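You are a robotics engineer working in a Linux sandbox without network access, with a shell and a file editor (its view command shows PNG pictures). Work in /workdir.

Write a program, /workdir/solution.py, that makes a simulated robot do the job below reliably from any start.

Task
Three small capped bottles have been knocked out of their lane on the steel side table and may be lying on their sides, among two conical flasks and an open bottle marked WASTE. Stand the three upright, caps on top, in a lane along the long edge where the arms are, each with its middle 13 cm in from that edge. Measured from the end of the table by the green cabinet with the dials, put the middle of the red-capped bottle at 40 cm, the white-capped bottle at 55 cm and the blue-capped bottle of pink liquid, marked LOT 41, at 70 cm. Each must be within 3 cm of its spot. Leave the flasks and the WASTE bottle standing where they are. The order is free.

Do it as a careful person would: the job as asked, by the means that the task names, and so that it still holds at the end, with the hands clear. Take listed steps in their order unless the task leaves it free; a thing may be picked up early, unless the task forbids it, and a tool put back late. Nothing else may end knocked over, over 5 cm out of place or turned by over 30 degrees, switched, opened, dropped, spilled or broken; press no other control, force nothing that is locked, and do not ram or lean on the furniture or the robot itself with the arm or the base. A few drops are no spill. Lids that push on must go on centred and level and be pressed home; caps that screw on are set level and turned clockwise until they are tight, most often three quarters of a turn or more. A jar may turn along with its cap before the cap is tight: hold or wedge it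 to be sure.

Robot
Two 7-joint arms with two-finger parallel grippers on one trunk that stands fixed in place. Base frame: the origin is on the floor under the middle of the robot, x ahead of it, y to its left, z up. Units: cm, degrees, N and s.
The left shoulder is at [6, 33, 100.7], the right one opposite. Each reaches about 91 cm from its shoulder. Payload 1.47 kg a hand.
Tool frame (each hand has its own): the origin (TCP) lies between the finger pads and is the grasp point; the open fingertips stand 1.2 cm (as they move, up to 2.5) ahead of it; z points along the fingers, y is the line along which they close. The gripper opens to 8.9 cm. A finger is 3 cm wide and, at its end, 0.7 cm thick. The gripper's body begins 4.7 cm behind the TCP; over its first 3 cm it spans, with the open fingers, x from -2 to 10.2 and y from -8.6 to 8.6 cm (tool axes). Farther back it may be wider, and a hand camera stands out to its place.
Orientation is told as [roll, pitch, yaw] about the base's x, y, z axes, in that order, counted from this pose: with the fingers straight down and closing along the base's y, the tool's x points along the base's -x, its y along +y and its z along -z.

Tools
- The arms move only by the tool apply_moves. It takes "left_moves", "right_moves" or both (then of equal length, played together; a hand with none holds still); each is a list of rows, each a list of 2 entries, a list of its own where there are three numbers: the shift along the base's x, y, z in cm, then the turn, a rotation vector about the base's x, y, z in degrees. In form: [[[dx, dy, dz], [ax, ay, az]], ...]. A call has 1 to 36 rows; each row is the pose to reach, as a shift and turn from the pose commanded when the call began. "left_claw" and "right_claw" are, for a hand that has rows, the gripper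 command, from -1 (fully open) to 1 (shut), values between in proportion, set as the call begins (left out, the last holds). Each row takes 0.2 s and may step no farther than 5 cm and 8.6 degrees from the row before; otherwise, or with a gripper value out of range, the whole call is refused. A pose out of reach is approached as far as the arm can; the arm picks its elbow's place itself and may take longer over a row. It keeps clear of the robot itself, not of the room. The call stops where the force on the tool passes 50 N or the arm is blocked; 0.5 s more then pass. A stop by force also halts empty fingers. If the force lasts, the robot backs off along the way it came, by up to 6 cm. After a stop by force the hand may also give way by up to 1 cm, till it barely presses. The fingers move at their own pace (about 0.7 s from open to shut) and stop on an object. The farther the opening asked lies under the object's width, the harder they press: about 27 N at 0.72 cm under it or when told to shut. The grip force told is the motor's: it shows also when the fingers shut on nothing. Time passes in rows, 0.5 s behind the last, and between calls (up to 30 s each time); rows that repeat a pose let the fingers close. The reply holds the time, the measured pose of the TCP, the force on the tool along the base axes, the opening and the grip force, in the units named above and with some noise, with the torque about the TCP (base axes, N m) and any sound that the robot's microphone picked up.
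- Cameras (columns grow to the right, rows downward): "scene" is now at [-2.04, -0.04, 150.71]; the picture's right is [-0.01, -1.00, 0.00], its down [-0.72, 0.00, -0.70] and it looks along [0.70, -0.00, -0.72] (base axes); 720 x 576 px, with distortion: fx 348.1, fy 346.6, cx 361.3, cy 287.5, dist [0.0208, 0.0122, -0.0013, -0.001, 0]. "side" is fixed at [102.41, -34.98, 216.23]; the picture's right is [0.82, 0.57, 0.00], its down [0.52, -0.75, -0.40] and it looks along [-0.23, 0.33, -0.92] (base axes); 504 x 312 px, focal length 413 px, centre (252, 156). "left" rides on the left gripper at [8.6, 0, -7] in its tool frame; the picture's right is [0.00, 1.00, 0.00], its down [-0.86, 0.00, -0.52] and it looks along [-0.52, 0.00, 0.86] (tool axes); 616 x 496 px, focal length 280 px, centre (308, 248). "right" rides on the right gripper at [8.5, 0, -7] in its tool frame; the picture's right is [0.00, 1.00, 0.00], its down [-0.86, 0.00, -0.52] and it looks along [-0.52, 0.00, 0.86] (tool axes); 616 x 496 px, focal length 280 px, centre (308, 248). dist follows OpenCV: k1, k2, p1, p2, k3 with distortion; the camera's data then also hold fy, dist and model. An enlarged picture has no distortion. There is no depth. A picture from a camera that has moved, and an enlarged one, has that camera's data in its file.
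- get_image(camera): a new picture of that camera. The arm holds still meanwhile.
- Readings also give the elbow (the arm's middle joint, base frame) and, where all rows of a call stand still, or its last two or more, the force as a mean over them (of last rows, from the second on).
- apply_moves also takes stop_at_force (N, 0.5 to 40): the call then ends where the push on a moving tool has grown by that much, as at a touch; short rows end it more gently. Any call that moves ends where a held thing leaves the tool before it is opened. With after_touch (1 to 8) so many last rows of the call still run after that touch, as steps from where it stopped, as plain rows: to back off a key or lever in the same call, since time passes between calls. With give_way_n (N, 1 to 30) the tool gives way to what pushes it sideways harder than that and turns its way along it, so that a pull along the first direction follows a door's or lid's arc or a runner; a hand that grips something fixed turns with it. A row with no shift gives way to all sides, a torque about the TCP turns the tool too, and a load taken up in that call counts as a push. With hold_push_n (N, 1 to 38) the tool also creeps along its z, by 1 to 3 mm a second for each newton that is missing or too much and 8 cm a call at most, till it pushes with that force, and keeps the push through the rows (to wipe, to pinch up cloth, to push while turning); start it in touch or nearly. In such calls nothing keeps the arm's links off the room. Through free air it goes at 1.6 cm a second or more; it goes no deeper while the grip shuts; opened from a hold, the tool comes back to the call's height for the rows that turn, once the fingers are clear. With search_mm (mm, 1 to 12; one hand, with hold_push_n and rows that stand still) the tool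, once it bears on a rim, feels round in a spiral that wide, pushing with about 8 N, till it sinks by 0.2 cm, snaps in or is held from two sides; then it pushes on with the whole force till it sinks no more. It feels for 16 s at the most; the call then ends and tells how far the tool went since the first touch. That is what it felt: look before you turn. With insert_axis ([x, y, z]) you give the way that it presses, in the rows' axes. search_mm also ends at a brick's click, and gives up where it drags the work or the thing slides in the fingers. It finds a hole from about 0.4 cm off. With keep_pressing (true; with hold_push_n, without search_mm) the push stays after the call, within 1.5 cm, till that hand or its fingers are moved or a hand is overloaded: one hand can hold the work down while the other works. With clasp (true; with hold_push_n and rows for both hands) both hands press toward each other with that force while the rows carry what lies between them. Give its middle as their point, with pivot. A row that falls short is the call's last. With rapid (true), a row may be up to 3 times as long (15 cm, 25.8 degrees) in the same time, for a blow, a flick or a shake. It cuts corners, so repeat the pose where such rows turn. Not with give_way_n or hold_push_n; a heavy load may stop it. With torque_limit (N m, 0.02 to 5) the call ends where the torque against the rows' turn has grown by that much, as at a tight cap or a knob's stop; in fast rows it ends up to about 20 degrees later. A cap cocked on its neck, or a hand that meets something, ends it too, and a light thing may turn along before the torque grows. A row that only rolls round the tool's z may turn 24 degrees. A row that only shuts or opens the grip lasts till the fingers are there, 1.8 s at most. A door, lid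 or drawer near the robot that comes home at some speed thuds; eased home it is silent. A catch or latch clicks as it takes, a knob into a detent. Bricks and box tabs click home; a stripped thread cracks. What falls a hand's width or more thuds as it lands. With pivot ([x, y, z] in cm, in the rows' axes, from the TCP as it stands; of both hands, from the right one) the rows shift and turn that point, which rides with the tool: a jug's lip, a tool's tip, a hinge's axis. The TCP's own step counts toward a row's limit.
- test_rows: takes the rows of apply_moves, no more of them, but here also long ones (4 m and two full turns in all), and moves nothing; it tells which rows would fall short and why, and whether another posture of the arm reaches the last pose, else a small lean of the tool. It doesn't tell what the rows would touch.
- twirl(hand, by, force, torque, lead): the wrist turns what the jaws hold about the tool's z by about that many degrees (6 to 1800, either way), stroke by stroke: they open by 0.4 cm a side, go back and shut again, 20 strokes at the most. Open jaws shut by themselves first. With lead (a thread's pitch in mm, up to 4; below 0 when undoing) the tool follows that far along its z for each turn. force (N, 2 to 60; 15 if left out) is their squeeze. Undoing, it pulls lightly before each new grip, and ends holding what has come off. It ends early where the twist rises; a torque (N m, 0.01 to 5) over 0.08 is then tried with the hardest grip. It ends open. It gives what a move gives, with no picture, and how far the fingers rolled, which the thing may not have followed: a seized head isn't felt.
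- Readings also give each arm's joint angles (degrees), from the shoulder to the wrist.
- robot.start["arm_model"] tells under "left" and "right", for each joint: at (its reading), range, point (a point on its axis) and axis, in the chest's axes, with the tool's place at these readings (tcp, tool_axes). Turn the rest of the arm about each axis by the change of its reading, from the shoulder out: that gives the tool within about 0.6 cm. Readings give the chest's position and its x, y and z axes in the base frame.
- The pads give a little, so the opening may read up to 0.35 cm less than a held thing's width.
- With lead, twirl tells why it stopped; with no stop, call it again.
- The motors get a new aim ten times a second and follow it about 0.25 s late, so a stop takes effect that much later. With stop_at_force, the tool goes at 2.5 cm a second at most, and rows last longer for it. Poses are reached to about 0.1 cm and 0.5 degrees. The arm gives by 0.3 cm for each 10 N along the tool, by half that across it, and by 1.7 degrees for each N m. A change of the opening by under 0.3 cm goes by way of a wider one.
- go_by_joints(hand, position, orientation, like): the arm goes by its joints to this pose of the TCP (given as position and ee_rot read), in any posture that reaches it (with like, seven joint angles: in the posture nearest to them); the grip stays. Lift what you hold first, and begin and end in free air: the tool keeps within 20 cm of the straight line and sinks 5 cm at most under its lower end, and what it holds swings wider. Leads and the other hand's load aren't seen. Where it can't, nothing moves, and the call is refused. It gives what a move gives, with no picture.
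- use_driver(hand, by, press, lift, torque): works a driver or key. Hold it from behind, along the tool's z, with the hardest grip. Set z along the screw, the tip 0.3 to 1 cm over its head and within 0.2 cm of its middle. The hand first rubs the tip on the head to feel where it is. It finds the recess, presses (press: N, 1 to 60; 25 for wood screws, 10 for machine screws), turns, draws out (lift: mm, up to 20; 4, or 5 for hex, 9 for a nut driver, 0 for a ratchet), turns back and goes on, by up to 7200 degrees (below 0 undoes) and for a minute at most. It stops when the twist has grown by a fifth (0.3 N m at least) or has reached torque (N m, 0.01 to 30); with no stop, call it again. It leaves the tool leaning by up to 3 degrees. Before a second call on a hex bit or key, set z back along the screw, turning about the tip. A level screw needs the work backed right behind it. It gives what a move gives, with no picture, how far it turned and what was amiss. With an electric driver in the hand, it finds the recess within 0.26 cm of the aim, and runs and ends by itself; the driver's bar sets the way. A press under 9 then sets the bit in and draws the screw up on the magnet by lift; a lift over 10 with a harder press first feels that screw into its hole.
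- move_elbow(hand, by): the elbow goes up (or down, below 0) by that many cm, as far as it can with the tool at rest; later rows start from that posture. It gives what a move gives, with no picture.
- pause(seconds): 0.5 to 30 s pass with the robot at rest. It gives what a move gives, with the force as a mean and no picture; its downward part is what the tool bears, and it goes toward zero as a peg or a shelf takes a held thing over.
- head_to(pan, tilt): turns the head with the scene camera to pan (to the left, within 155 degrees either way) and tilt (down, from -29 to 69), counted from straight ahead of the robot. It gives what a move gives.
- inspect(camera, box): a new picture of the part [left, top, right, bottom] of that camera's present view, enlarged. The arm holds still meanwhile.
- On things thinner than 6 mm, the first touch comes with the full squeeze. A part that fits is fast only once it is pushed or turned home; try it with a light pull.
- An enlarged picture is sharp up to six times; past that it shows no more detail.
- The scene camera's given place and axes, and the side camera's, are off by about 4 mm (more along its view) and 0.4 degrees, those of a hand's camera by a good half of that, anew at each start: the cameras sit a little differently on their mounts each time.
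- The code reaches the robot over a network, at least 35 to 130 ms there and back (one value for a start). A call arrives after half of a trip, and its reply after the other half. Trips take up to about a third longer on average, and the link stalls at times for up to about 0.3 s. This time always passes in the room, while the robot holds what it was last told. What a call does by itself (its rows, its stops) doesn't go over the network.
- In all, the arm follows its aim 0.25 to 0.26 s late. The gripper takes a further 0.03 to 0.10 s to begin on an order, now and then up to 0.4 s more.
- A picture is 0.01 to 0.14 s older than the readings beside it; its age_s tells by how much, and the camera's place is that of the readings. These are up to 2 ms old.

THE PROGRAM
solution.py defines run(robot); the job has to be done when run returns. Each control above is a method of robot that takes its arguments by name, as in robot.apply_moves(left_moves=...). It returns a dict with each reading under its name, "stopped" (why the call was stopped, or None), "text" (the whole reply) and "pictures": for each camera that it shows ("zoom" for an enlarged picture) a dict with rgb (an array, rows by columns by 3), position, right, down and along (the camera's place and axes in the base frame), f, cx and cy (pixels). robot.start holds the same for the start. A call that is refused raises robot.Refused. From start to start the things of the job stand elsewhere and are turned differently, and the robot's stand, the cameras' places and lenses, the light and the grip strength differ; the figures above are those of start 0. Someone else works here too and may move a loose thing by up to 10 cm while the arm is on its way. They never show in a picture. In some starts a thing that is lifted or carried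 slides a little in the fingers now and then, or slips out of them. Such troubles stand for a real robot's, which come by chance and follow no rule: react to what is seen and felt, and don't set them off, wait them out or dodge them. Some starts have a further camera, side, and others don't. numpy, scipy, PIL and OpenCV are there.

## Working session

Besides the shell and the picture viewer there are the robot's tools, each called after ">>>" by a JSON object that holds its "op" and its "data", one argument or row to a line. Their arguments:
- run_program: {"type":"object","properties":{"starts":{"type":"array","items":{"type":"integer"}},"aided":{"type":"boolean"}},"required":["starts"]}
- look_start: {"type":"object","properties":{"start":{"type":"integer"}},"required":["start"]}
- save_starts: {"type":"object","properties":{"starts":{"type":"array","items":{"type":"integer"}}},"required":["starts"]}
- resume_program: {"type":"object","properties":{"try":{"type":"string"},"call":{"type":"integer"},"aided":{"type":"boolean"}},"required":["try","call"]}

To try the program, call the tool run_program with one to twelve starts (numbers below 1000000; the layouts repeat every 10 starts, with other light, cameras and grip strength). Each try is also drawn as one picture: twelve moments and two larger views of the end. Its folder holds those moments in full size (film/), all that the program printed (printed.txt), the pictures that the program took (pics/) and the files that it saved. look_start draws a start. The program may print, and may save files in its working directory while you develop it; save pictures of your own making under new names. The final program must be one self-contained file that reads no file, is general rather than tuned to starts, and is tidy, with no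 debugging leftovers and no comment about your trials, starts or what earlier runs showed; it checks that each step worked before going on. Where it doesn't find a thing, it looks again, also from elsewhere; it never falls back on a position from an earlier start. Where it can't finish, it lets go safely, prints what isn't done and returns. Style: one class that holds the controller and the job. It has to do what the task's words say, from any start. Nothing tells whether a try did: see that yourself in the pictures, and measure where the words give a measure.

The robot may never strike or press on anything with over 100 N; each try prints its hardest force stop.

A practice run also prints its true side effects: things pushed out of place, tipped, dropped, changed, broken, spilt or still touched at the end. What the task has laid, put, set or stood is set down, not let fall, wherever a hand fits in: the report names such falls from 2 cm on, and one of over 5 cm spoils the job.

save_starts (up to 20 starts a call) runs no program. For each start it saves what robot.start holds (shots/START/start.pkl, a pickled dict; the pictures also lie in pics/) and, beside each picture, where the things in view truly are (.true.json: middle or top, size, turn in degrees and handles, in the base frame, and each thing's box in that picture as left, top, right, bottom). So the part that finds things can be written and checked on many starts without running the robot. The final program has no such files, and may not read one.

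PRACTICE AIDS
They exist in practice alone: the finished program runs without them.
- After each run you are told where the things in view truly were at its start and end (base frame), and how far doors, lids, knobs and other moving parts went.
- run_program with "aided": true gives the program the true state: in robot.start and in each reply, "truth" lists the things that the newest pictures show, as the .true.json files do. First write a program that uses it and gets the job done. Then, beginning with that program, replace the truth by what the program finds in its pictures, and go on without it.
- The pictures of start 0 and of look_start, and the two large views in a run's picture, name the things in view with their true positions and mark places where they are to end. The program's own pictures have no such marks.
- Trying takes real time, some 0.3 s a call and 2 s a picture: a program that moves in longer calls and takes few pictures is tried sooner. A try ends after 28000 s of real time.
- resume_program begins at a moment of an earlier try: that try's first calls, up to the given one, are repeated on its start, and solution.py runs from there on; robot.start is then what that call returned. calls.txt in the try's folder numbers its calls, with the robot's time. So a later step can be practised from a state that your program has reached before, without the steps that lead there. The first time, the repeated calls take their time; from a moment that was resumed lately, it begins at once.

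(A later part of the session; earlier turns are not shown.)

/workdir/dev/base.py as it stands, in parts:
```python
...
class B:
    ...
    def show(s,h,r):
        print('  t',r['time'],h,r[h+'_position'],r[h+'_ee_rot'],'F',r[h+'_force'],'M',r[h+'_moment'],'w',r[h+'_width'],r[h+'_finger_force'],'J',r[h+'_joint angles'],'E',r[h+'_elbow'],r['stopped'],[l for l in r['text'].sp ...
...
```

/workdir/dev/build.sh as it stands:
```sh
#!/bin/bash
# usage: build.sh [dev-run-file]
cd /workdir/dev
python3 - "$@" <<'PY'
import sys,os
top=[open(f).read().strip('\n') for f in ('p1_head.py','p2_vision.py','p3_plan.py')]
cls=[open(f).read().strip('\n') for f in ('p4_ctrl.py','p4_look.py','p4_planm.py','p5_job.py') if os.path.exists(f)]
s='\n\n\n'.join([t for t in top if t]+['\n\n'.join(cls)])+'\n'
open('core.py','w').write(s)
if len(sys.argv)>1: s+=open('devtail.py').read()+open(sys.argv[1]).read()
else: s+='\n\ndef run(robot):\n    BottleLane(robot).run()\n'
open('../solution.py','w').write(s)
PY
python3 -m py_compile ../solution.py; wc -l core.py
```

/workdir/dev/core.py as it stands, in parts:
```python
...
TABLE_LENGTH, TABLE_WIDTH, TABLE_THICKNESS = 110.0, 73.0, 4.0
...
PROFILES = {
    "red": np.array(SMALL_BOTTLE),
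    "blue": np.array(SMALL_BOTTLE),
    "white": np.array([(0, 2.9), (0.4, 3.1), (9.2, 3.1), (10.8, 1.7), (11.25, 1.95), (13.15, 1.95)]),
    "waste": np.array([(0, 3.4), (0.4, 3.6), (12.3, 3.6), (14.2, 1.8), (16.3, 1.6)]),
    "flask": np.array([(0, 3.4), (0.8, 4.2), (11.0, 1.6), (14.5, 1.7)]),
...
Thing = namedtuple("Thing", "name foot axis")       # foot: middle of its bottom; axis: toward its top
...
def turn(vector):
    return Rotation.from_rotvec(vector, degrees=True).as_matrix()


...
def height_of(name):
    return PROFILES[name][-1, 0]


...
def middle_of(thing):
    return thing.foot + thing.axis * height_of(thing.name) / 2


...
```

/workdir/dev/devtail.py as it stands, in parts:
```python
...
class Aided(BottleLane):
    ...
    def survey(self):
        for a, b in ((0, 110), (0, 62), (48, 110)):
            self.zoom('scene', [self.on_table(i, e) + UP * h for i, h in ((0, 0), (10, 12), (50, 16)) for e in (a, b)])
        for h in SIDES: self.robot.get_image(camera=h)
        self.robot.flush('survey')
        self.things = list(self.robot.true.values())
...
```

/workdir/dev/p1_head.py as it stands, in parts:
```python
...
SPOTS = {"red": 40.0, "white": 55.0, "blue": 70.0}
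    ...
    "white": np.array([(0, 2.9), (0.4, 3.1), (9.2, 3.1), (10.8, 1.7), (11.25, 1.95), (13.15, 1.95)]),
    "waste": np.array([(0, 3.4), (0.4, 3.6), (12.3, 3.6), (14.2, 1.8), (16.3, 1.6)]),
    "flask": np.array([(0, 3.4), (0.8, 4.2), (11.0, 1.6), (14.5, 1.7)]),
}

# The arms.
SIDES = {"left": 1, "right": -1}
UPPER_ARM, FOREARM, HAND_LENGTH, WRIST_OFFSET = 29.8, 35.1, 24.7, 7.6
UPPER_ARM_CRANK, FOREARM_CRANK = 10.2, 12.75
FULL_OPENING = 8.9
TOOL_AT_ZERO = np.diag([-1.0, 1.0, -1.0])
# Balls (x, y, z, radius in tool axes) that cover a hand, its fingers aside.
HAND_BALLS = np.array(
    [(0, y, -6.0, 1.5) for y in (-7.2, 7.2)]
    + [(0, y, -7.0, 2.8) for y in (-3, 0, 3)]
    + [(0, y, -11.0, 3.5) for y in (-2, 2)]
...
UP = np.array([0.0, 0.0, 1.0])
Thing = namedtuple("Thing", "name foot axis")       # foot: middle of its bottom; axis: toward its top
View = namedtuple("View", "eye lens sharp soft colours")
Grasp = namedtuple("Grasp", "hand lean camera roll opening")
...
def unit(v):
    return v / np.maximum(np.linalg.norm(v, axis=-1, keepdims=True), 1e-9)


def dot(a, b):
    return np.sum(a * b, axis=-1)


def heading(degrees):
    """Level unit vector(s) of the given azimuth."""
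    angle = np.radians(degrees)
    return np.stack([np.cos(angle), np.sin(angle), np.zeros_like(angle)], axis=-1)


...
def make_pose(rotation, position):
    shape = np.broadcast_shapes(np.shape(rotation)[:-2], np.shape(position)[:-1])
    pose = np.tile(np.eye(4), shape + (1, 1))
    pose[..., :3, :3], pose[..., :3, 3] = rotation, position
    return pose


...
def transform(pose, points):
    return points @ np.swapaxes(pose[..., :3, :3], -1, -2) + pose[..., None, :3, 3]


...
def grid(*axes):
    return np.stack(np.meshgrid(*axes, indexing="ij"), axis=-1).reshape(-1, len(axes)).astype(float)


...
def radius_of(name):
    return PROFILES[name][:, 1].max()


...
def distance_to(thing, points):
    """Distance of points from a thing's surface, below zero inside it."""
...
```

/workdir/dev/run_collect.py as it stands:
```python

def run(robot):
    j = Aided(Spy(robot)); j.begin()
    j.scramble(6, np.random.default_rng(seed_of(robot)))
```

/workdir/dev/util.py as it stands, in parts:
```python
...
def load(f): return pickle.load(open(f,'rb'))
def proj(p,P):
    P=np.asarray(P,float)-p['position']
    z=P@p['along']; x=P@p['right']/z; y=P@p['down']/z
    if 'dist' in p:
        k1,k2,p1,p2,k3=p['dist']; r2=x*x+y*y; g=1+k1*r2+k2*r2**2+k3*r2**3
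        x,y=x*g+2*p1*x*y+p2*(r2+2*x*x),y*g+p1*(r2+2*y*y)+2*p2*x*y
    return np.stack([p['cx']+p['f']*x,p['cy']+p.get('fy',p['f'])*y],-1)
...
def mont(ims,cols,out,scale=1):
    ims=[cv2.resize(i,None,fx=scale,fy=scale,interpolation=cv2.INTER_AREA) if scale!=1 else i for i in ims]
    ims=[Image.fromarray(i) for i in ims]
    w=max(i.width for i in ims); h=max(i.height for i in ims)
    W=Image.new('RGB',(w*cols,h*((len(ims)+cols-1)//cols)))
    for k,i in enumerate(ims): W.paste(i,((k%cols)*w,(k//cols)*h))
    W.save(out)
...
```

View /tmp/a.png

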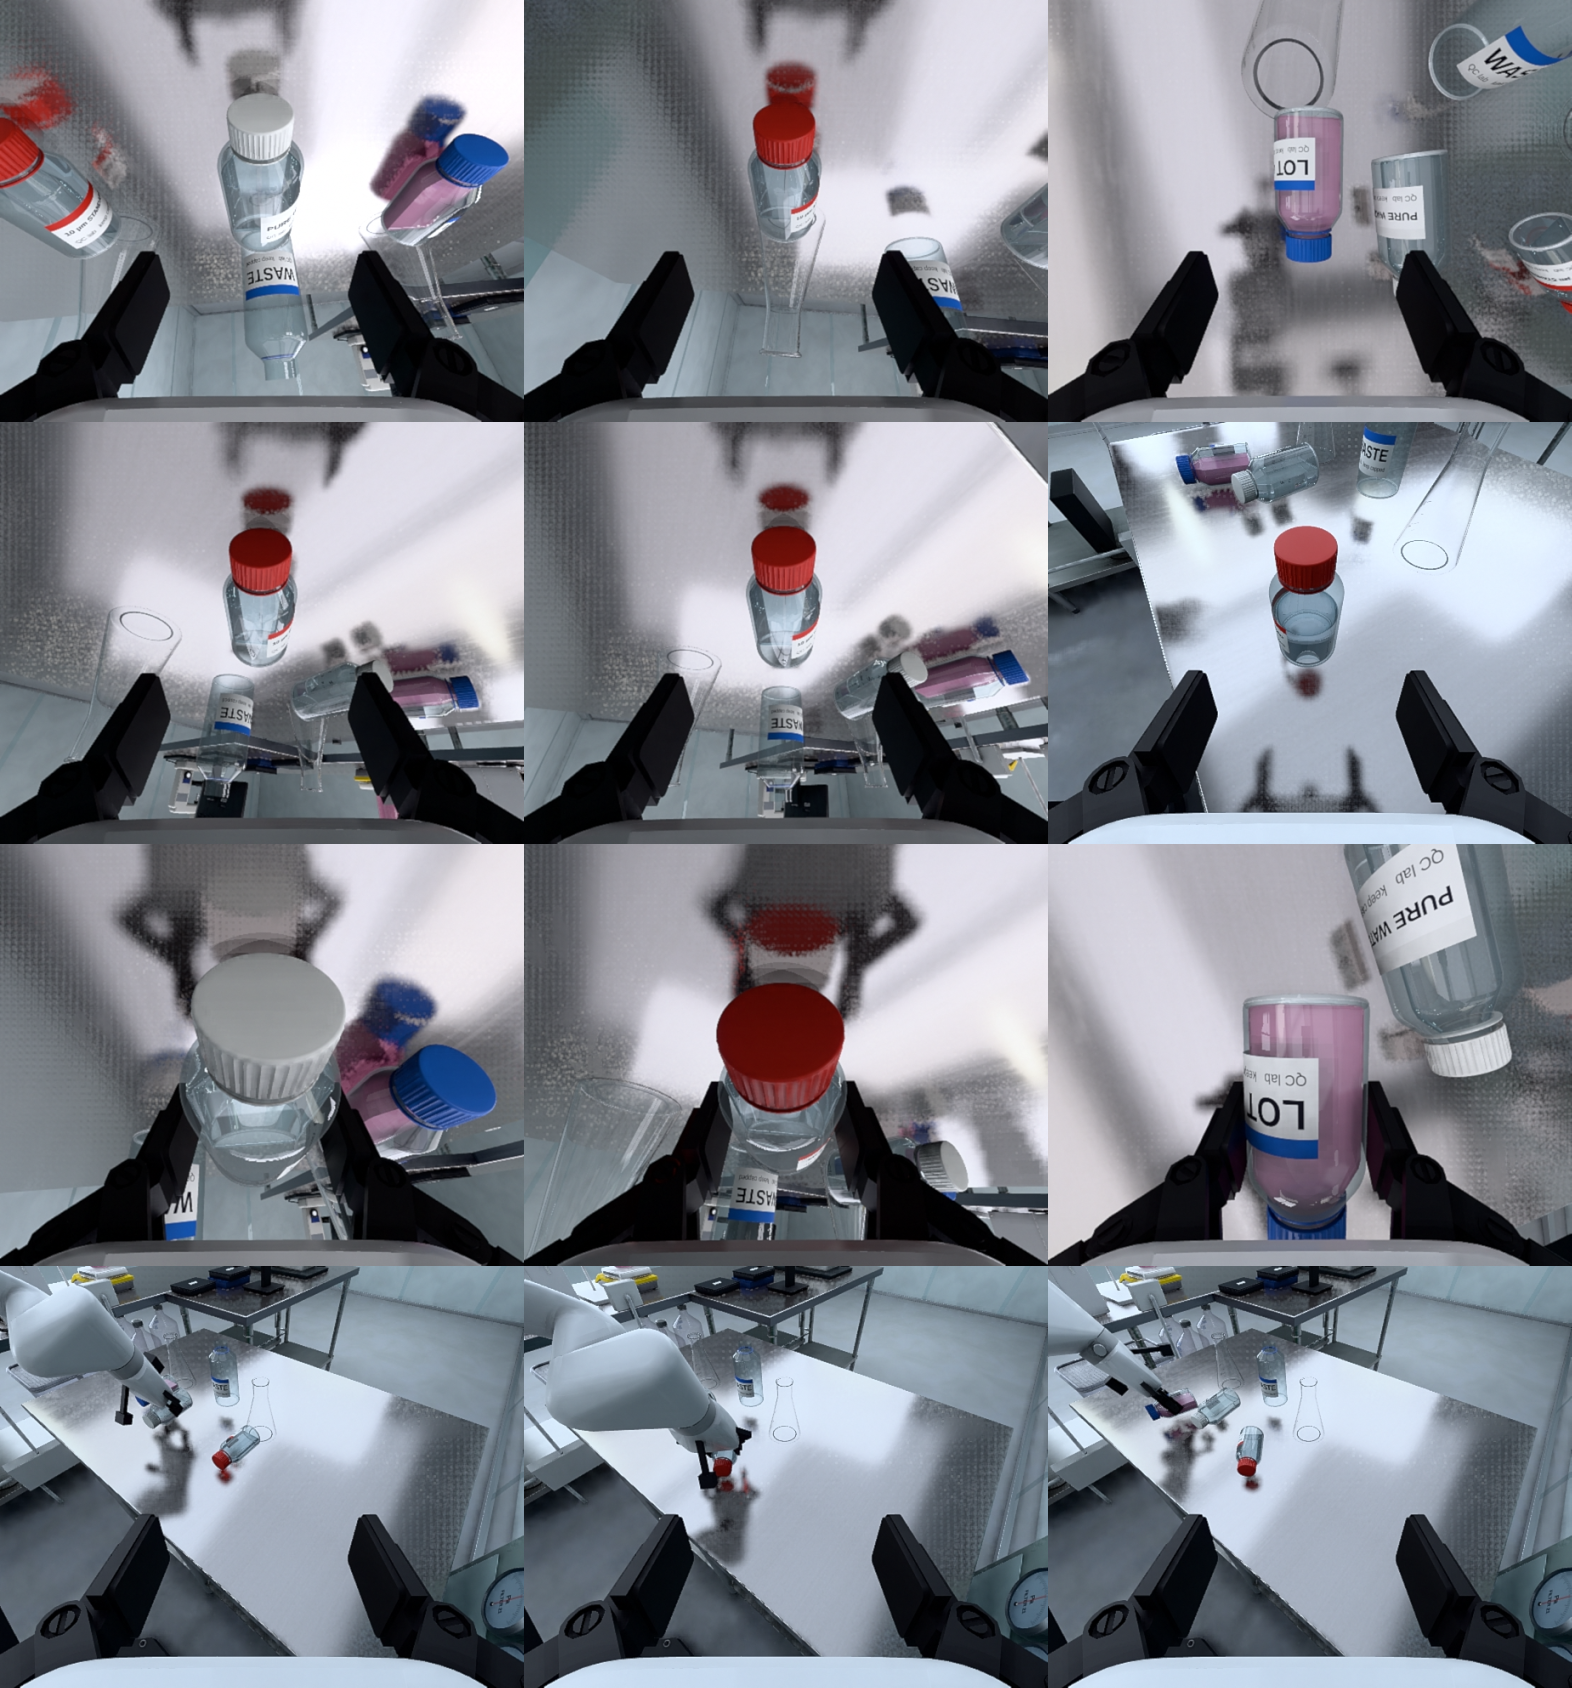

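```bash
cd /workdir && cat > dev/v2.py <<'E'
import sys; sys.path.insert(0,'/workdir/dev')
from core import *
RINGS={'red':[(0.1,2.7),(9.7,1.95),(11.6,1.95)],'white':[(0.1,3.0),(11.25,1.95),(13.15,1.95)],'waste':[(0.2,3.5),(14.2,1.9)],'flask':[(0.2,3.0),(14.5,1.75)]}
RINGS['blue']=RINGS['red']
def draw(im,p,t,col=(0,255,0),k=1):
    from util import proj
    name,foot,axis=t; pr=PROFILES[name]
    off=p['position']-foot; he=off@axis; u=off-he*axis; d=np.linalg.norm(u); u/=d; w=np.cross(axis,u)
    def pl(P): cv2.polylines(im,[np.round((proj(p,P)*k-.5)*16).astype(np.int32)],False,col,1,cv2.LINE_AA,4)
    for a,b in zip(pr[:-1],pr[1:]):
        m=(b[1]-a[1])/(b[0]-a[0]); c=(a[1]+m*(he-a[0]))/d
        if abs(c)<1:
            for s in(1,-1):
                n=c*u+s*np.sqrt(1-c*c)*w; pl([foot+a[0]*axis+a[1]*n,foot+b[0]*axis+b[1]*n])
    for h,r in RINGS[name]:
        a=np.linspace(0,6.284,40)[:,None]; pl(foot+h*axis+r*(np.cos(a)*u+np.sin(a)*w))
E
cd /workdir && python3 - <<'E'
import sys; sys.path.insert(0,'dev')
from util import *; from v2 import *
ims=[]
def crop(p,t,size=400):
    c=proj(p,middle_of(Thing(*t))); d=np.linalg.norm(p['position']-middle_of(Thing(*t))); half=p['f']/d*height_of(t[0])*.62
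    k=size/2/half; im=cv2.resize(p['rgb'],None,fx=k,fy=k,interpolation=cv2.INTER_CUBIC); draw(im,p,t,k=k)
    return cv2.getRectSubPix(im,(size,size),tuple(map(float,c*k)))
fs=sorted(glob.glob('runs/008_start11/g*near.pkl'))
for f,n in((fs[2],'blue'),(fs[0],'white'),(fs[5],'red'),(fs[5],'white')):
    g=load(f); ims.append(crop(g['pics'][0],[t for t in g['true'] if t[0]==n][0]))
g=load('runs/008_start11/g019_survey.pkl')
for t in g['true']: ims.append(crop(g['pics'][2 if t[1][1]>0 else 1],t))
for t in g['true']: ims.append(crop(g['pics'][3],t))
mont(ims,4,'/tmp/a.png')
E
```

```text
(no output)
```

View /tmp/a.png

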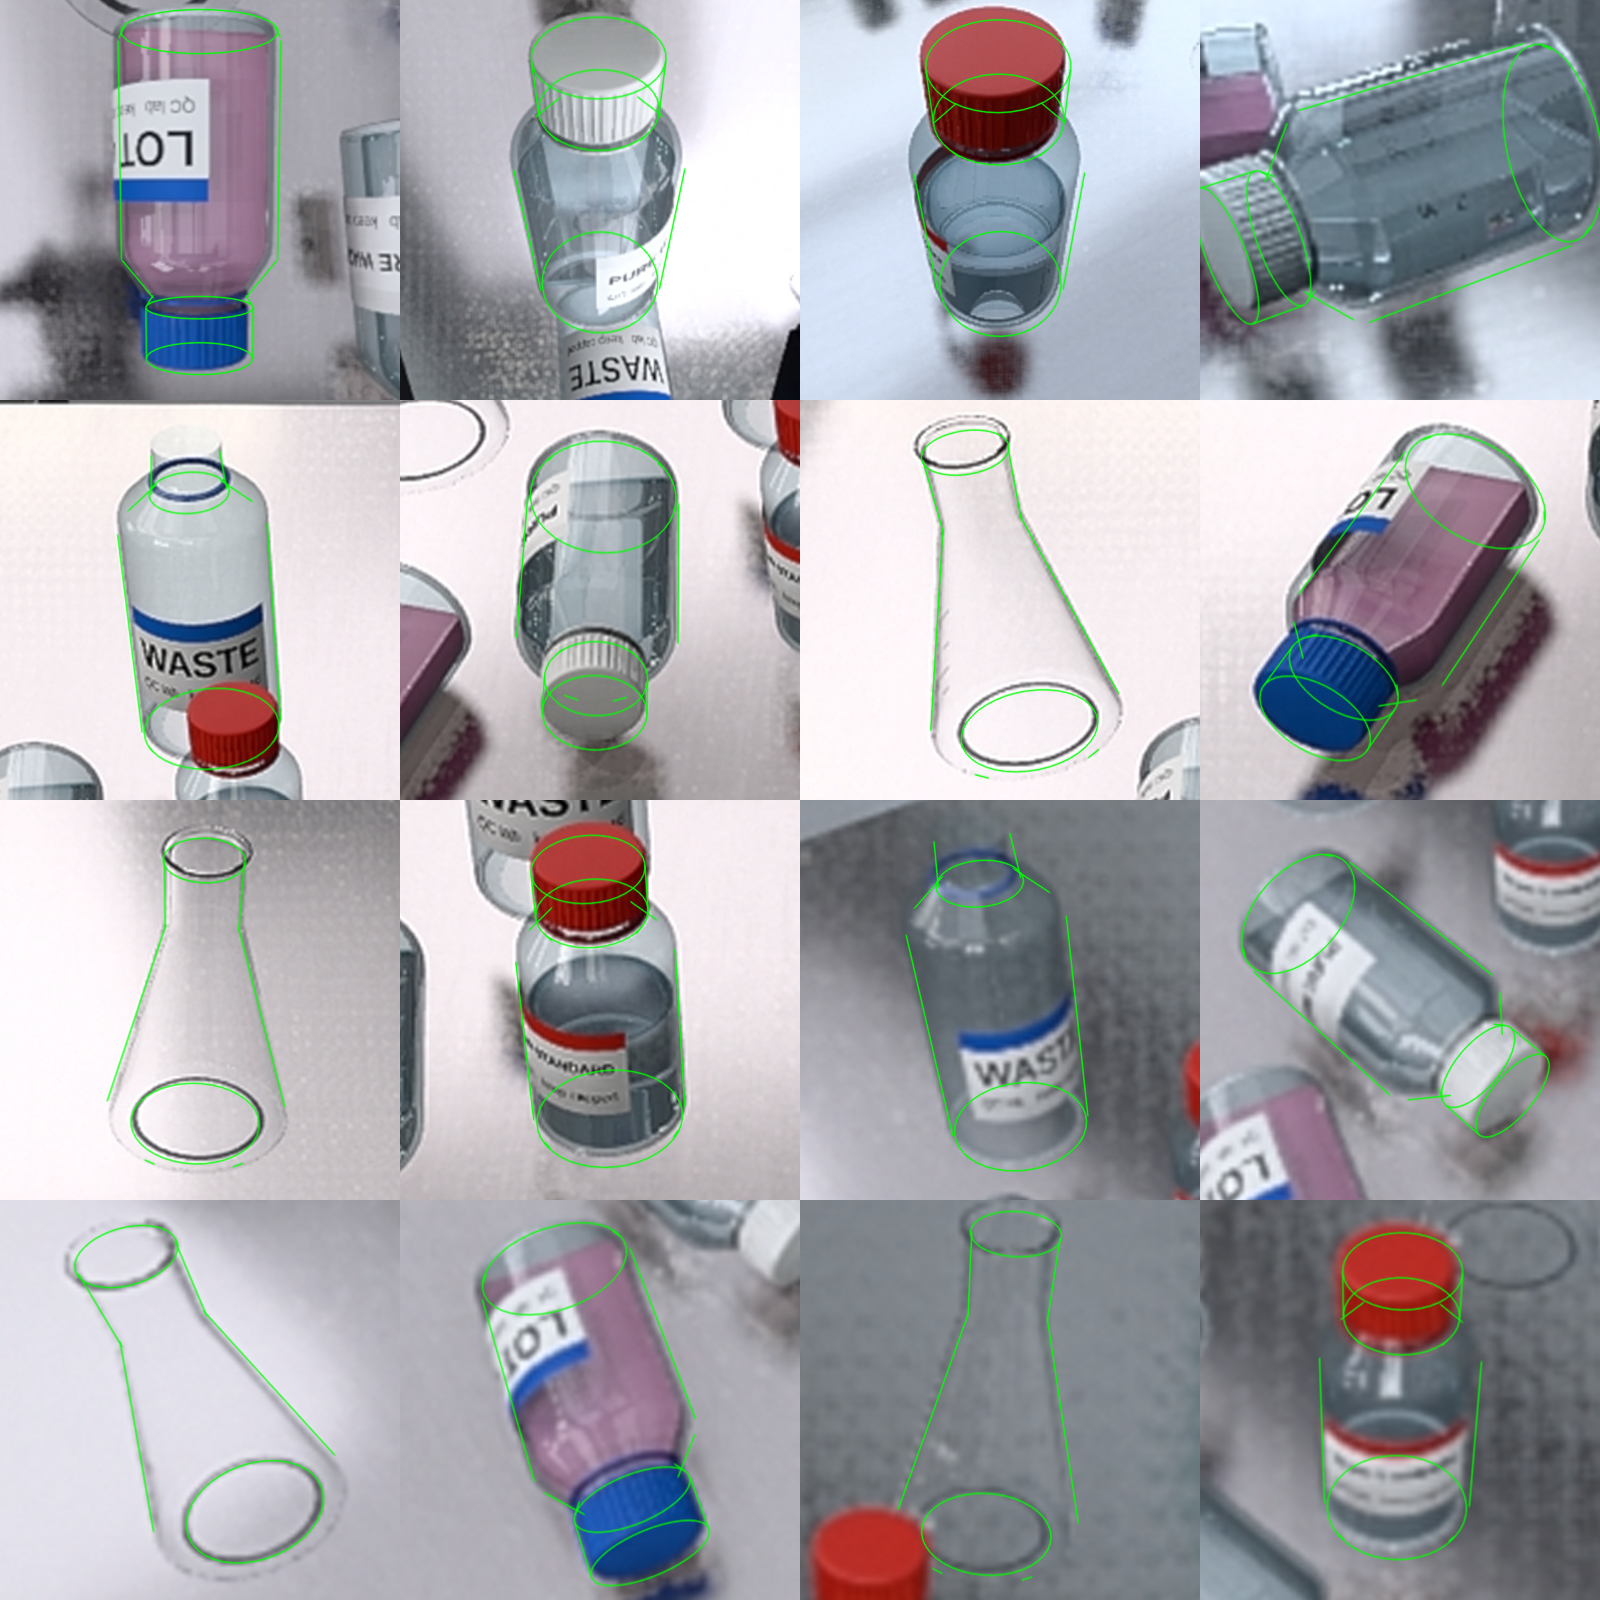

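```bash
cd /workdir/dev && python3 - <<'E'
s=open('p1_head.py').read()
s=s.replace('''    "flask": np.array([(0, 3.4), (0.8, 4.2), (11.0, 1.6), (14.5, 1.7)]),
}
''','''    "flask": np.array([(0, 3.4), (0.8, 4.2), (11.0, 1.6), (14.5, 1.7)]),
}
# Circles that show on them: height, radius, and the angles of view (see `outline`) at which they show.
SMALL_RINGS = [(0.1, 2.7, -180, 90), (8.0, 2.8, 90, 130), (9.7, 1.95, -90, 90), (11.6, 1.95, -90, 180)]
RINGS = {
    "red": SMALL_RINGS,
    "blue": SMALL_RINGS,
    "white": [(0.1, 3.0, -180, 90), (9.3, 3.1, 90, 130), (11.25, 1.95, -90, 90), (13.15, 1.95, -90, 180)],
    "waste": [(0.1, 3.5, -180, 90), (12.4, 3.6, 90, 135), (14.5, 1.8, -180, 180)],
    "flask": [(0.2, 3.0, -180, 180), (14.5, 1.8, -180, 180)],
}
BLURS = 2.0 ** np.arange(0, 4.1, 0.5)       # of the edge fields, in pixels
''')
s=s.replace('"waste": np.array([(0, 3.4), (0.4, 3.6), (12.3, 3.6), (14.2, 1.8), (16.3, 1.6)])','"waste": np.array([(0, 3.4), (0.4, 3.6), (12.3, 3.6), (14.4, 1.7), (16.3, 1.6)])')
s=s.replace('"eye lens sharp soft colours"','"eye lens focal edges colours"')
open('p1_head.py','w').write(s)
E
cat > p2_vision.py <<'E'
# ---------------------------------------------------------------- seeing

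def make_view(picture):
    """A picture's projection, its edges (as doubled-angle vectors, at each blur) and its cap colours."""
    focal, rgb = picture["f"], picture["rgb"]
    inner = np.array([[focal, 0, picture["cx"] - 0.5], [0, picture.get("fy", focal), picture["cy"] - 0.5], [0, 0, 1]])
    if "dist" in picture:
        rgb = cv2.undistort(rgb, inner, np.array(picture["dist"], float))
    image = cv2.GaussianBlur(rgb.astype(np.float32), (0, 0), 0.8)
    gx, gy = cv2.Sobel(image, -1, 1, 0) / 8, cv2.Sobel(image, -1, 0, 1) / 8
    energy = (gx * gx + gy * gy).mean(axis=2)
    unrest = cv2.GaussianBlur(np.sqrt(energy), (0, 0), 4)
    field = np.dstack([(gy * gy - gx * gx).mean(axis=2), -2 * (gx * gy).mean(axis=2)])
    field /= (energy + 1.5 ** 2 + (1.2 * unrest) ** 2)[..., None]
    edges = [cv2.GaussianBlur(field, (0, 0), blur) * float(np.hypot(1, blur / 2.5)) for blur in BLURS]

    red, green, blue = np.moveaxis(image, -1, 0)
    tints = np.dstack([(red - np.maximum(green, blue)) / (red + 15),
                       np.minimum(blue - red, 2 * (blue - green)) / (blue + 15)])
    colours = np.clip((tints - 0.3) / 0.2, 0, 1)
    lens = inner @ np.array([picture["right"], picture["down"], picture["along"]])
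    return View(np.array(picture["position"]), lens, focal, edges, colours)


def sample(image, rays):
    """Values of an image along rays (homogeneous pixels); zero outside the picture."""
    pixels = rays[..., :2] / np.maximum(rays[..., 2:], 0.01)
    return cv2.remap(image, np.ascontiguousarray(pixels, np.float32), None, cv2.INTER_LINEAR)


def edge_support(view, rays, tangents, blur):
    """How well the picture's edges, blurred by about `blur` cm, run along the tangents at the rays."""
    pixels = blur * view.focal / max(np.median(rays[:, 0, 2]), 1)
    field = sample(view.edges[np.abs(np.log(BLURS / pixels)).argmin()], rays)
    x, y = (tangents[..., k] * rays[..., 2] - rays[..., k] * tangents[..., 2] for k in (0, 1))
    return np.minimum((field[..., 0] * (x * x - y * y) + field[..., 1] * 2 * x * y) / (x * x + y * y + 1e-9), 0.6)


def outline(name, across, along):
    """Points, tangents and visibility of a thing's outline, in its frame, for eyes at (across, 0, along).

    A point on a circle shows if the eye's angle over the outward direction there is in the circle's range.
    """
    levels, radii = PROFILES[name].T
    counts = (np.diff(levels) / 1.2 + 0.5).astype(int)
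    pieces = [np.linspace(a, b, 2 * n + 1)[1::2] for a, b, n in zip(levels, levels[1:], counts)]
    height = np.tile(np.concatenate(pieces), 2)
    slope = np.tile(np.repeat(np.diff(radii) / np.diff(levels), counts), 2)
    radius = np.interp(height, levels, radii)
    cos = np.clip((radius + slope * (along - height)) / across, -1, 1)
    sin = np.sqrt(1 - cos ** 2) * np.repeat([1, -1], counts.sum())
    sides = (radius * cos, radius * sin, height, slope * cos, slope * sin, 1, np.abs(cos) < 0.8)

    height, radius, lowest, highest = np.repeat(RINGS[name], 14, axis=0).T
    cos, sin, _ = heading((np.arange(len(height)) + 0.5) * 360 / 14).T
    angle = np.degrees(np.arctan2(along - height, across * cos - radius))
    rings = (radius * cos, radius * sin, height, -sin, cos, 0, (lowest <= angle) & (angle <= highest))
    both = np.concatenate([np.stack(np.broadcast_arrays(*part), axis=-1) for part in (sides, rings)], axis=1)
    return both[..., :3], both[..., 3:6], both[..., 6]


def likeness(view, name, places, blur):
    """How much the view looks like the thing at each place (its middle, and its axis' azimuth and rise)."""
    _, foot, axis = thing_at(name, places)
    toward_eye = view.eye - foot
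    along = dot(toward_eye, axis)[:, None]
    outward = unit(toward_eye - along * axis)
    points, tangents, shown = outline(name, np.maximum(dot(toward_eye, outward), 0.01)[:, None], along)
    lens = np.stack([outward, np.cross(axis, outward), axis], axis=1) @ view.lens.T
    origin = -toward_eye[:, None] @ view.lens.T
    score = dot(edge_support(view, origin + points @ lens, tangents @ lens, blur), shown) / shown.sum(axis=1)
    if name in SPOTS:
        cap = 1.2 * heading(np.arange(0, 360, 60.0)) + UP * (height_of(name) - 0.9)
        score += sample(view.colours, origin + cap @ lens).mean(axis=1) @ CAP_COLOURS[name]
    return score


def thing_at(name, place):
    rise = np.radians(place[..., 4:5])
    axis = heading(place[..., 3]) * np.cos(rise) + UP * np.sin(rise)
    return Thing(name, place[..., :3] - axis * height_of(name) / 2, axis)


def climb(score, guesses, steps, scales):
    """Improve each guess by ever shorter steps. `score` takes rows of trials and the steps' scale."""
    moves = np.array(list(itertools.product((0, -1, 1), repeat=len(steps)))) @ steps
    for scale in scales:
        trials = guesses[:, None] + moves * scale
        scores = score(trials.reshape(-1, trials.shape[2]), scale).reshape(len(trials), -1)
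        guesses = trials[np.arange(len(trials)), scores.argmax(axis=1)]
    return guesses, scores.max(axis=1)


def best_of(score, trials, apart, count):
    """The best trials, no two of them within `apart` in all their figures."""
    scores = np.concatenate([score(part) for part in np.array_split(trials, len(trials) // 1500 + 1)])
    left, chosen = trials[np.argsort(-scores)[:100 * count]], []
    while len(left) and len(chosen) < count:
        chosen.append(left[0])
        left = left[(np.abs(left - left[0]) > apart).any(axis=1)]
    return np.array(chosen)
E
sed -i 's/^BLURS = /CAP_COLOURS = {"red": (0.3, 0), "white": (-0.15, -0.15), "blue": (0, 0.3)}      # worth of red and blue on the cap\nBLURS = /' p1_head.py
./build.sh run_collect.py
cat > t_find.py <<'E'
import sys,time; sys.path.insert(0,'/workdir/dev')
from util import load,glob
from core import *
np.set_printoptions(suppress=True,linewidth=200)
def find(views,name,table,taken):
    top=table[2,3]
    g=grid(np.arange(3,108,1.5),np.arange(3,71,1.5))
    mids=transform(table,np.column_stack([g[:,1],g[:,0],0*g[:,0]]))
    for t in taken: mids=mids[distance_to(t,mids+3*UP)>1.2]
    kinds=[(height_of(name)/2,0,90)]
    if name in SPOTS: kinds+=[(radius_of(name),a,0) for a in range(0,360,15)]
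    trials=(np.pad(mids,((0,0),(0,2)))[:,None]+np.pad(kinds,((0,0),(2,0)))).reshape(-1,5)
    both=lambda p,s=.7: sum(likeness(v,name,p,s) for v in views)/len(views)
    c=best_of(both,trials,(2,2,1,20,1),30)
    steps=np.diag([1,1,0,12,0.])[[0,1,3]]
    c,sc=climb(lambda p,s:both(p,.5),c,steps,(.7,.5,.3))
    fits=[climb(lambda p,s:likeness(v,name,p,s),c,steps,(.45,.3,.2,.12)) for v in views]
    P=np.array([f[0] for f in fits]); S=np.array([f[1] for f in fits])
    w=np.maximum(S,.01)[...,None]**2
    return (P*w).sum(0)/w.sum(0),S
if __name__=='__main__':
  for f in sorted(glob.glob('/workdir/runs/008_*/g*survey.pkl'))[int(sys.argv[1])::int(sys.argv[2])]:
    g=load(f); t0=time.time(); views=[make_view(g['pics'][i]) for i in (0,3,4)]
    table=make_pose(np.eye(3),g['corner']); taken=[]; print(f[14:],round(time.time()-t0,1))
    for name in ('red','blue','waste','white','flask','flask'):
        t0=time.time(); P,S=find(views,name,table,taken); s=S.mean(0); b=s.argmax(); t=thing_at(name,P[b]); taken.append(t)
        T=[Thing(*x) for x in g['true'] if x[0]==name]; tr=min(T,key=lambda x:np.linalg.norm(middle_of(x)-P[b,:3]))
        err=np.linalg.norm(middle_of(tr)-P[b,:3]); ang=np.degrees(np.arccos(np.clip(tr.axis@t.axis,-1,1)))
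        A=thing_at(name,P); false=np.all([(np.linalg.norm(A.foot-x.foot,axis=1)>3)|(A.axis@x.axis<.9) for x in T],axis=0)
        print(f'  {name:6s} err {err:.2f} {ang:.0f} rank {b} score {s[b]:.2f}',S[:,b].round(2),f'false {s[false].max():.2f} t {time.time()-t0:.1f}','<<<<' if err>1.5 or ang>12 else '')
E
OMP_NUM_THREADS=1 python3 t_find.py 0 9
```

```text
621 core.py
008_start11/g001_survey.pkl 0.3
  red    err 0.56 0 rank 0 score 0.66 [0.71 0.6  0.65] false 0.46 t 1.3 
  blue   err 0.79 1 rank 0 score 0.65 [0.65 0.69 0.6 ] false 0.45 t 1.3 
  waste  err 1.22 0 rank 0 score 0.36 [0.44 0.35 0.3 ] false 0.14 t 0.1 
  white  err 0.45 0 rank 0 score 0.34 [0.4  0.31 0.3 ] false 0.23 t 1.4 
  flask  err 0.64 0 rank 28 score 0.35 [0.37 0.27 0.42] false 0.11 t 0.1 
  flask  err 0.99 0 rank 0 score 0.32 [0.38 0.44 0.14] false 0.11 t 0.1 
008_start13/g007_survey.pkl 0.2
  red    err 0.69 1 rank 0 score 0.69 [0.75 0.67 0.65] false 0.48 t 1.3 
  blue   err 0.70 0 rank 20 score 0.64 [0.67 0.64 0.6 ] false 0.45 t 1.2 
  waste  err 0.54 0 rank 0 score 0.34 [0.36 0.37 0.28] false 0.18 t 0.1 
  white  err 0.52 0 rank 0 score 0.36 [0.38 0.38 0.33] false 0.22 t 1.2 
  flask  err 0.55 0 rank 0 score 0.36 [0.43 0.28 0.36] false 0.11 t 0.1 
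  flask  err 0.50 0 rank 0 score 0.27 [0.23 0.34 0.23] false 0.11 t 0.1 
008_start14/g012_survey.pkl 0.2
  red    err 0.18 2 rank 4 score 0.64 [0.66 0.58 0.68] false 0.45 t 1.4 
  blue   err 0.23 0 rank 1 score 0.70 [0.72 0.66 0.71] false 0.47 t 1.5 
  waste  err 0.31 0 rank 0 score 0.37 [0.3  0.36 0.45] false 0.16 t 0.1 
  white  err 0.29 1 rank 0 score 0.43 [0.42 0.48 0.39] false 0.24 t 1.5 
  flask  err 0.31 0 rank 0 score 0.35 [0.41 0.26 0.38] false 0.11 t 0.1 
  flask  err 0.44 0 rank 0 score 0.29 [0.25 0.18 0.43] false 0.11 t 0.1 
008_start16/g019_survey.pkl 0.3
  red    err 0.21 1 rank 0 score 0.68 [0.77 0.53 0.75] false 0.43 t 1.6 
  blue   err 0.26 2 rank 0 score 0.63 [0.7  0.61 0.6 ] false 0.45 t 1.4 
  waste  err 0.31 0 rank 0 score 0.40 [0.38 0.37 0.45] false 0.19 t 0.1 
  white  err 0.24 0 rank 0 score 0.41 [0.38 0.38 0.47] false 0.18 t 1.4 
  flask  err 0.39 0 rank 0 score 0.34 [0.34 0.21 0.46] false 0.11 t 0.1 
  flask  err 0.43 0 rank 0 score 0.26 [0.23 0.26 0.3 ] false 0.11 t 0.1 
008_start19/g004_survey.pkl 0.2
  red    err 0.13 0 rank 0 score 0.65 [0.68 0.58 0.69] false 0.48 t 1.4 
  blue   err 0.21 0 rank 4 score 0.66 [0.73 0.64 0.62] false 0.46 t 1.3 
  waste  err 0.43 0 rank 0 score 0.39 [0.48 0.36 0.33] false 0.15 t 0.1 
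  white  err 0.23 1 rank 0 score 0.40 [0.44 0.34 0.41] false 0.23 t 1.3 
  flask  err 0.32 0 rank 8 score 0.31 [0.42 0.29 0.23] false 0.14 t 0.1 
  flask  err 0.36 0 rank 0 score 0.27 [0.28 0.27 0.27] false 0.14 t 0.1 
```

```bash
cd /workdir/dev && (OMP_NUM_THREADS=1 python3 t_find.py 0 2 > /tmp/f0.txt &  OMP_NUM_THREADS=1 python3 t_find.py 1 2 > /tmp/f1.txt; wait); cat /tmp/f0.txt /tmp/f1.txt > /tmp/f.txt; python3 - <<'E'
import re,collections,numpy as np
D=collections.defaultdict(list)
for l in open('/tmp/f.txt'):
    if not l.startswith(' '): cur=l.split()[0]; continue
    m=re.match(r'\s+(\w+)\s+err (\S+) (\S+) rank (\S+) score (\S+).*false (\S+)',l)
    v=list(map(float,m.groups()[1:])); D[m[1]].append(v)
    if '<<<' in l or v[3]-v[4]<.1: print(cur,l,end='')
for k,v in D.items():
    v=np.array(v); print(k,len(v),'err',v[:,0].mean().round(2),v[:,0].max(),'ang',v[:,1].max(),'score',v[:,3].min(),v[:,3].mean().round(2),'false',v[:,4].max())
E
```

```text
008_start13/g010_survey.pkl   white  err 0.51 0 rank 0 score 0.29 [0.26 0.29 0.33] false 0.20 t 1.4 
008_start13/g016_survey.pkl   flask  err 0.47 0 rank 0 score 0.26 [0.24 0.33 0.23] false 0.17 t 0.1 
008_start16/g016_survey.pkl   flask  err 0.44 0 rank 0 score 0.21 [0.23 0.24 0.17] false 0.12 t 0.1 
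008_start13/g019_survey.pkl   flask  err 0.50 0 rank 0 score 0.26 [0.23 0.33 0.24] false 0.17 t 0.1 
008_start19/g001_survey.pkl   flask  err 4.23 0 rank 7 score 0.31 [0.42 0.3  0.2 ] false 0.31 t 0.1 <<<<
red 42 err 0.37 0.79 ang 2.0 score 0.57 0.65 false 0.52
blue 42 err 0.41 0.81 ang 3.0 score 0.54 0.66 false 0.51
waste 42 err 0.54 1.43 ang 0.0 score 0.32 0.38 false 0.19
white 42 err 0.3 0.57 ang 2.0 score 0.29 0.38 false 0.26
flask 84 err 0.46 4.23 ang 0.0 score 0.21 0.32 false 0.31
```

```bash
cd /workdir && python3 - <<'E'
import sys; sys.path.insert(0,'dev')
from util import *
for f in sorted(glob.glob('runs/008_start19/g*.pkl'))[:8]:
    g=load(f); print(f[-15:],[(t[0],t[1].round(1).tolist()) for t in g['true'] if t[0] in('flask','waste')])
g=load('runs/008_start19/g001_survey.pkl'); g2=load('runs/008_start19/g004_survey.pkl')
mont([g['pics'][0]['rgb'],g2['pics'][0]['rgb']],2,'/tmp/a.png')
E
```

```text
/g000_table.pkl [('waste', [90.9, -4.6, 85.0]), ('flask', [88.6, 8.9, 85.0]), ('flask', [85.3, -20.6, 85.0])]
g001_survey.pkl [('waste', [90.9, -4.6, 85.0]), ('flask', [88.6, 8.9, 85.0]), ('flask', [85.3, -20.6, 85.0])]
9/g002_near.pkl [('waste', [90.9, -3.8, 85.0]), ('flask', [88.6, 13.3, 85.0]), ('flask', [85.3, -20.7, 85.0])]
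9/g003_held.pkl [('waste', [90.9, -3.8, 85.0]), ('flask', [88.6, 13.3, 85.0]), ('flask', [85.3, -20.7, 85.0])]
g004_survey.pkl [('waste', [90.9, -3.8, 85.0]), ('flask', [88.6, 13.3, 85.0]), ('flask', [85.3, -20.7, 85.0])]
9/g005_near.pkl [('waste', [90.9, -3.8, 85.0]), ('flask', [88.6, 13.3, 85.0]), ('flask', [85.3, -20.7, 85.0])]
9/g006_held.pkl [('waste', [90.9, -3.8, 85.0]), ('flask', [88.6, 13.3, 85.0]), ('flask', [85.3, -20.7, 85.0])]
g007_survey.pkl [('waste', [90.9, -3.8, 85.0]), ('flask', [88.6, 13.3, 85.0]), ('flask', [85.3, -20.7, 85.0])]
```

View /tmp/a.png

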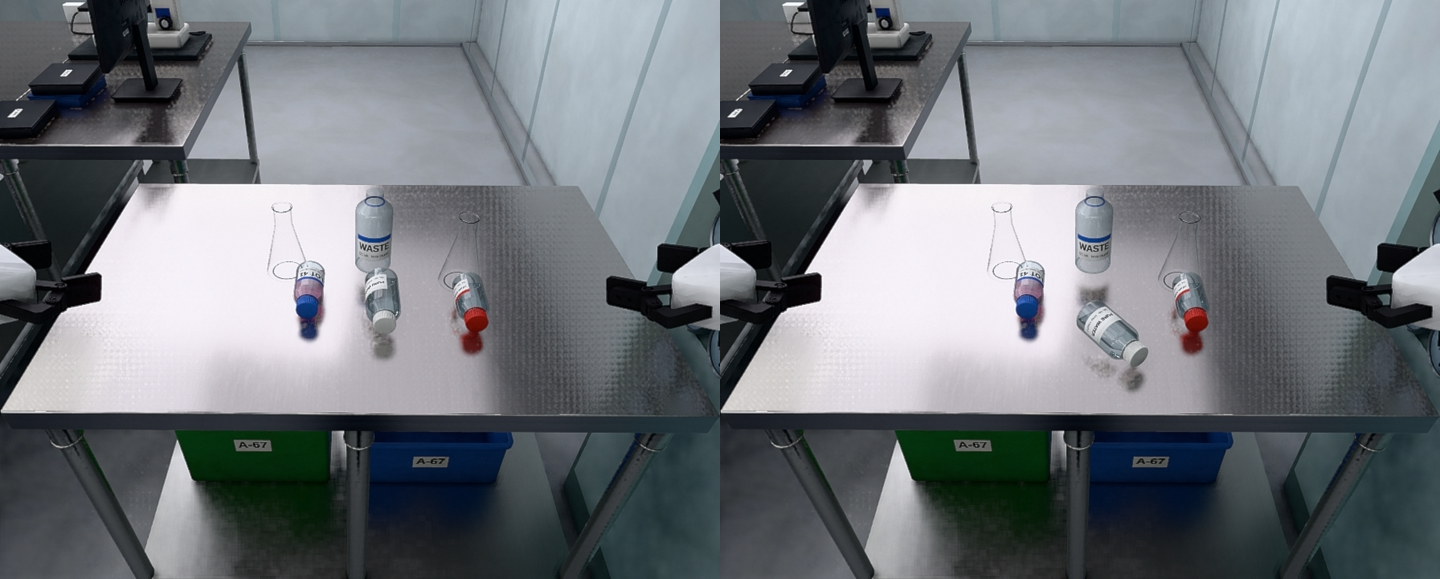

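```bash
cd /workdir/dev && cat >> p2_vision.py <<'E'


def table_frame(place):
    """Frame(s) of the table from x, y, z and azimuth of its near corner by the cabinet."""
    return make_pose(turn(place[..., 3:] * UP), place[..., :3])


def find_table(views):
    """The table's frame and how well its edges show."""
    along, inward = np.array([0, TABLE_LENGTH, 0]), np.array([TABLE_WIDTH, 0, 0])
    sides = [(0 * UP, along), (-TABLE_THICKNESS * UP, along), (inward, along), (0 * UP, inward), (along, inward)]
    points = np.array([start + share * run for start, run in sides for share in np.linspace(0.03, 0.97, 16)])
    tangents = np.repeat([unit(run) for _, run in sides], 16, axis=0)

    def score(places, scale=2.0):
        frames, total = table_frame(places), 0
        for view in views:
            lens = np.swapaxes(view.lens @ frames[:, :3, :3], 1, 2)
            rays = (places[:, None, :3] - view.eye) @ view.lens.T + points @ lens
            total += edge_support(view, rays, tangents @ lens, max(scale / 2, 0.5)).mean(axis=1)
        return total / len(views)

    trials = grid(range(30, 76, 2), range(-86, -25, 2), range(76, 96, 2), range(-14, 15, 2))
    places, scores = climb(score, best_of(score, trials, 2.5, 40), np.eye(4), (1.5, 1, 1, 0.6, 0.4, 0.25, 0.15))
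    return table_frame(places[scores.argmax()]), scores.max()
E
sed -i 's/np.median(rays\[:, 0, 2\])/rays[..., 2].mean()/' p2_vision.py
./build.sh run_collect.py
cat > t_table2.py <<'E'
import sys,os,json,time; sys.path.insert(0,'/workdir/dev')
from core import *
from util import load,glob
np.set_printoptions(suppress=True,linewidth=200,precision=2)
def err(T,c): return np.r_[T[:3]@(13,55,0,1)-c-(13,55,0),np.degrees(T[1,0])]
if sys.argv[1]=='a':
  E=[]
  for s in sorted(map(int,os.listdir('/workdir/shots'))):
    d=load(f'/workdir/shots/{s}/start.pkl')
    top=[x for x in json.load(open(f'/workdir/shots/{s}/pics/000_scene.true.json'))['things'] if 'top' in x][0]['top']
    t0=time.time()
    T,sc=find_table([make_view(d['pictures'][c]) for c in('scene','left','right')]); e=err(T,np.array(top)-[38,56,0]); E.append(np.r_[e,sc])
    if np.abs(e).max()>0.7 or s<2: print(s,e,round(sc,3),round(time.time()-t0,1))
  E=np.array(E); print(np.median(E,0),E.std(0),np.abs(E).max(0),E[:,4].min())
else:
  for r in sorted(glob.glob('/workdir/runs/008*')):
    d=load(r+'/start.pkl'); g=load(r+'/g001_survey.pkl')
    v0=[make_view(d['pictures'][c]) for c in('scene','left','right')]; v1=[make_view(g['pics'][i]) for i in (0,3,4)]
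    for v in (v0,v1,v0+v1):
        T,sc=find_table(v); print(r[-7:],err(T,g['corner']),round(sc,2))
E
(OMP_NUM_THREADS=1 python3 t_table2.py a > /tmp/f0.txt &  OMP_NUM_THREADS=1 python3 t_table2.py b > /tmp/f1.txt; wait); cat /tmp/f0.txt /tmp/f1.txt
```

```text
646 core.py
0 [-0.15  0.   -0.35 -0.  ] 0.28 1.6
1 [ 0.06 -1.03 -0.05  0.3 ] 0.257 1.6
7 [-0.3   1.15 -0.1   0.  ] 0.278 1.6
12 [ 1.56  0.33 -0.15  0.35] 0.221 1.7
24 [  6.35  15.04 -11.5   -0.05] 0.216 1.4
4043 [ 0.   -0.74  0.    0.05] 0.317 1.3
6045 [-0.15 -0.77  0.4  -0.1 ] 0.243 1.4
8047 [ 0.26  0.56 -0.75  0.25] 0.22 1.5
[ 0.   -0.04 -0.23  0.    0.29] [0.85 1.96 1.47 0.18 0.03] [ 6.35 15.04 11.5   0.5   0.34] 0.21589139037116145
start11 [-0.25 -0.2  -0.3   0.  ] 0.32
start11 [ 0.3   0.09  0.   -0.05] 0.35
start11 [ 0.1 -0.1 -0.1  0. ] 0.3
start13 [ 0.1  -0.05 -0.35  0.  ] 0.25
start13 [ 0.45 -0.29 -0.15  0.05] 0.33
start13 [ 0.35 -0.19 -0.2   0.05] 0.28
start14 [-0.05 -0.25 -0.1   0.  ] 0.29
start14 [ 0.24 -0.2  -0.35 -0.2 ] 0.35
start14 [ 0.14 -0.25 -0.25 -0.2 ] 0.32
start16 [ 0.25  0.22 -0.35  0.1 ] 0.31
start16 [ 0.34  0.22 -0.5  -0.15] 0.31
start16 [ 0.35  0.25 -0.45  0.  ] 0.31
start17 [ 0.25  0.33 -0.25 -0.1 ] 0.29
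start17 [ 0.64 -0.07 -0.35 -0.3 ] 0.33
start17 [ 0.39  0.04 -0.35 -0.25] 0.3
start19 [ 0.15  0.08 -0.4  -0.1 ] 0.31
start19 [ 0.24 -0.13 -0.15 -0.35] 0.38
start19 [ 0.09 -0.11 -0.25 -0.25] 0.34
```

```bash
cd /workdir/dev && cat > /tmp/t.py <<'E'
import sys,os,json,time; sys.path.insert(0,'/workdir/dev')
import core
from core import *
from util import load,glob,mont
np.set_printoptions(suppress=True,linewidth=200,precision=3)
oc=core.climb
ims=[]
for s in (24,12):
    d=load(f'/workdir/shots/{s}/start.pkl')
    top=[x for x in json.load(open(f'/workdir/shots/{s}/pics/000_scene.true.json'))['things'] if 'top' in x][0]['top']; c=np.r_[np.array(top)-[38,56,0],0]
    def spy(score,g,st,sc):
        print('coarse',(g-c)[:5],score(g)[[0,4,-1]],'true',score(c[None]))
        p,q=oc(score,c[None],st,sc); print('true refined',p-c,q)
        p,q=oc(score,g,st,sc); o=np.argsort(-q)[:8]; print(np.c_[(p-c)[o],q[o]]); return p,q
    core.climb=spy
    find_table([make_view(d['pictures'][c]) for c in('scene','left','right')])
    ims+=[d['pictures'][c]['rgb'] for c in('scene','left','right')]
mont(ims,3,'/tmp/a.png',.75)
E
python3 /tmp/t.py
```

```text
coarse [[ 5. 10. -9.  0.]
 [ 1.  0. -1.  0.]
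 [ 1.  4. -3.  0.]
 [ 5.  6. -9.  0.]
 [ 5.  4. -5.  2.]] [0.218 0.188 0.129] true [0.225]
true refined [[ 0.15 -0.25  0.    0.  ]] [0.212]
[[  6.3    15.05  -11.5    -0.05    0.216]
 [  0.     -0.25    0.1    -0.05    0.212]
 [  0.15   -0.2    -0.05    0.      0.212]
 [  0.1    -0.25    0.      0.      0.212]
 [  0.     -0.1    -0.05   -0.15    0.212]
 [  0.     -0.1    -0.05   -0.15    0.212]
 [  0.15   -0.3     0.1     0.      0.211]
 [  3.5     9.     -6.75    0.35    0.207]]
coarse [[ -1.  -2.   3.   0.]
 [  3.   0.  -1.   2.]
 [ -1.   2.   3.   0.]
 [ -1. -14.   3.   0.]
 [  3.   6.  -1.   2.]] [0.209 0.169 0.112] true [0.214]
true refined [[0.15 0.1  0.   0.15]] [0.212]
[[ 1.9    0.25  -0.15   0.35   0.221]
 [ 2.5    1.    -1.     0.35   0.216]
 [ 2.5    1.1   -1.     0.35   0.216]
 [-1.    -2.15   3.05   0.25   0.214]
 [-1.1   -2.4    3.3    0.3    0.212]
 [ 0.15   0.1    0.1    0.15   0.212]
 [ 0.15   0.1    0.     0.15   0.212]
 [-0.1    0.1    0.15  -0.1    0.209]]
```

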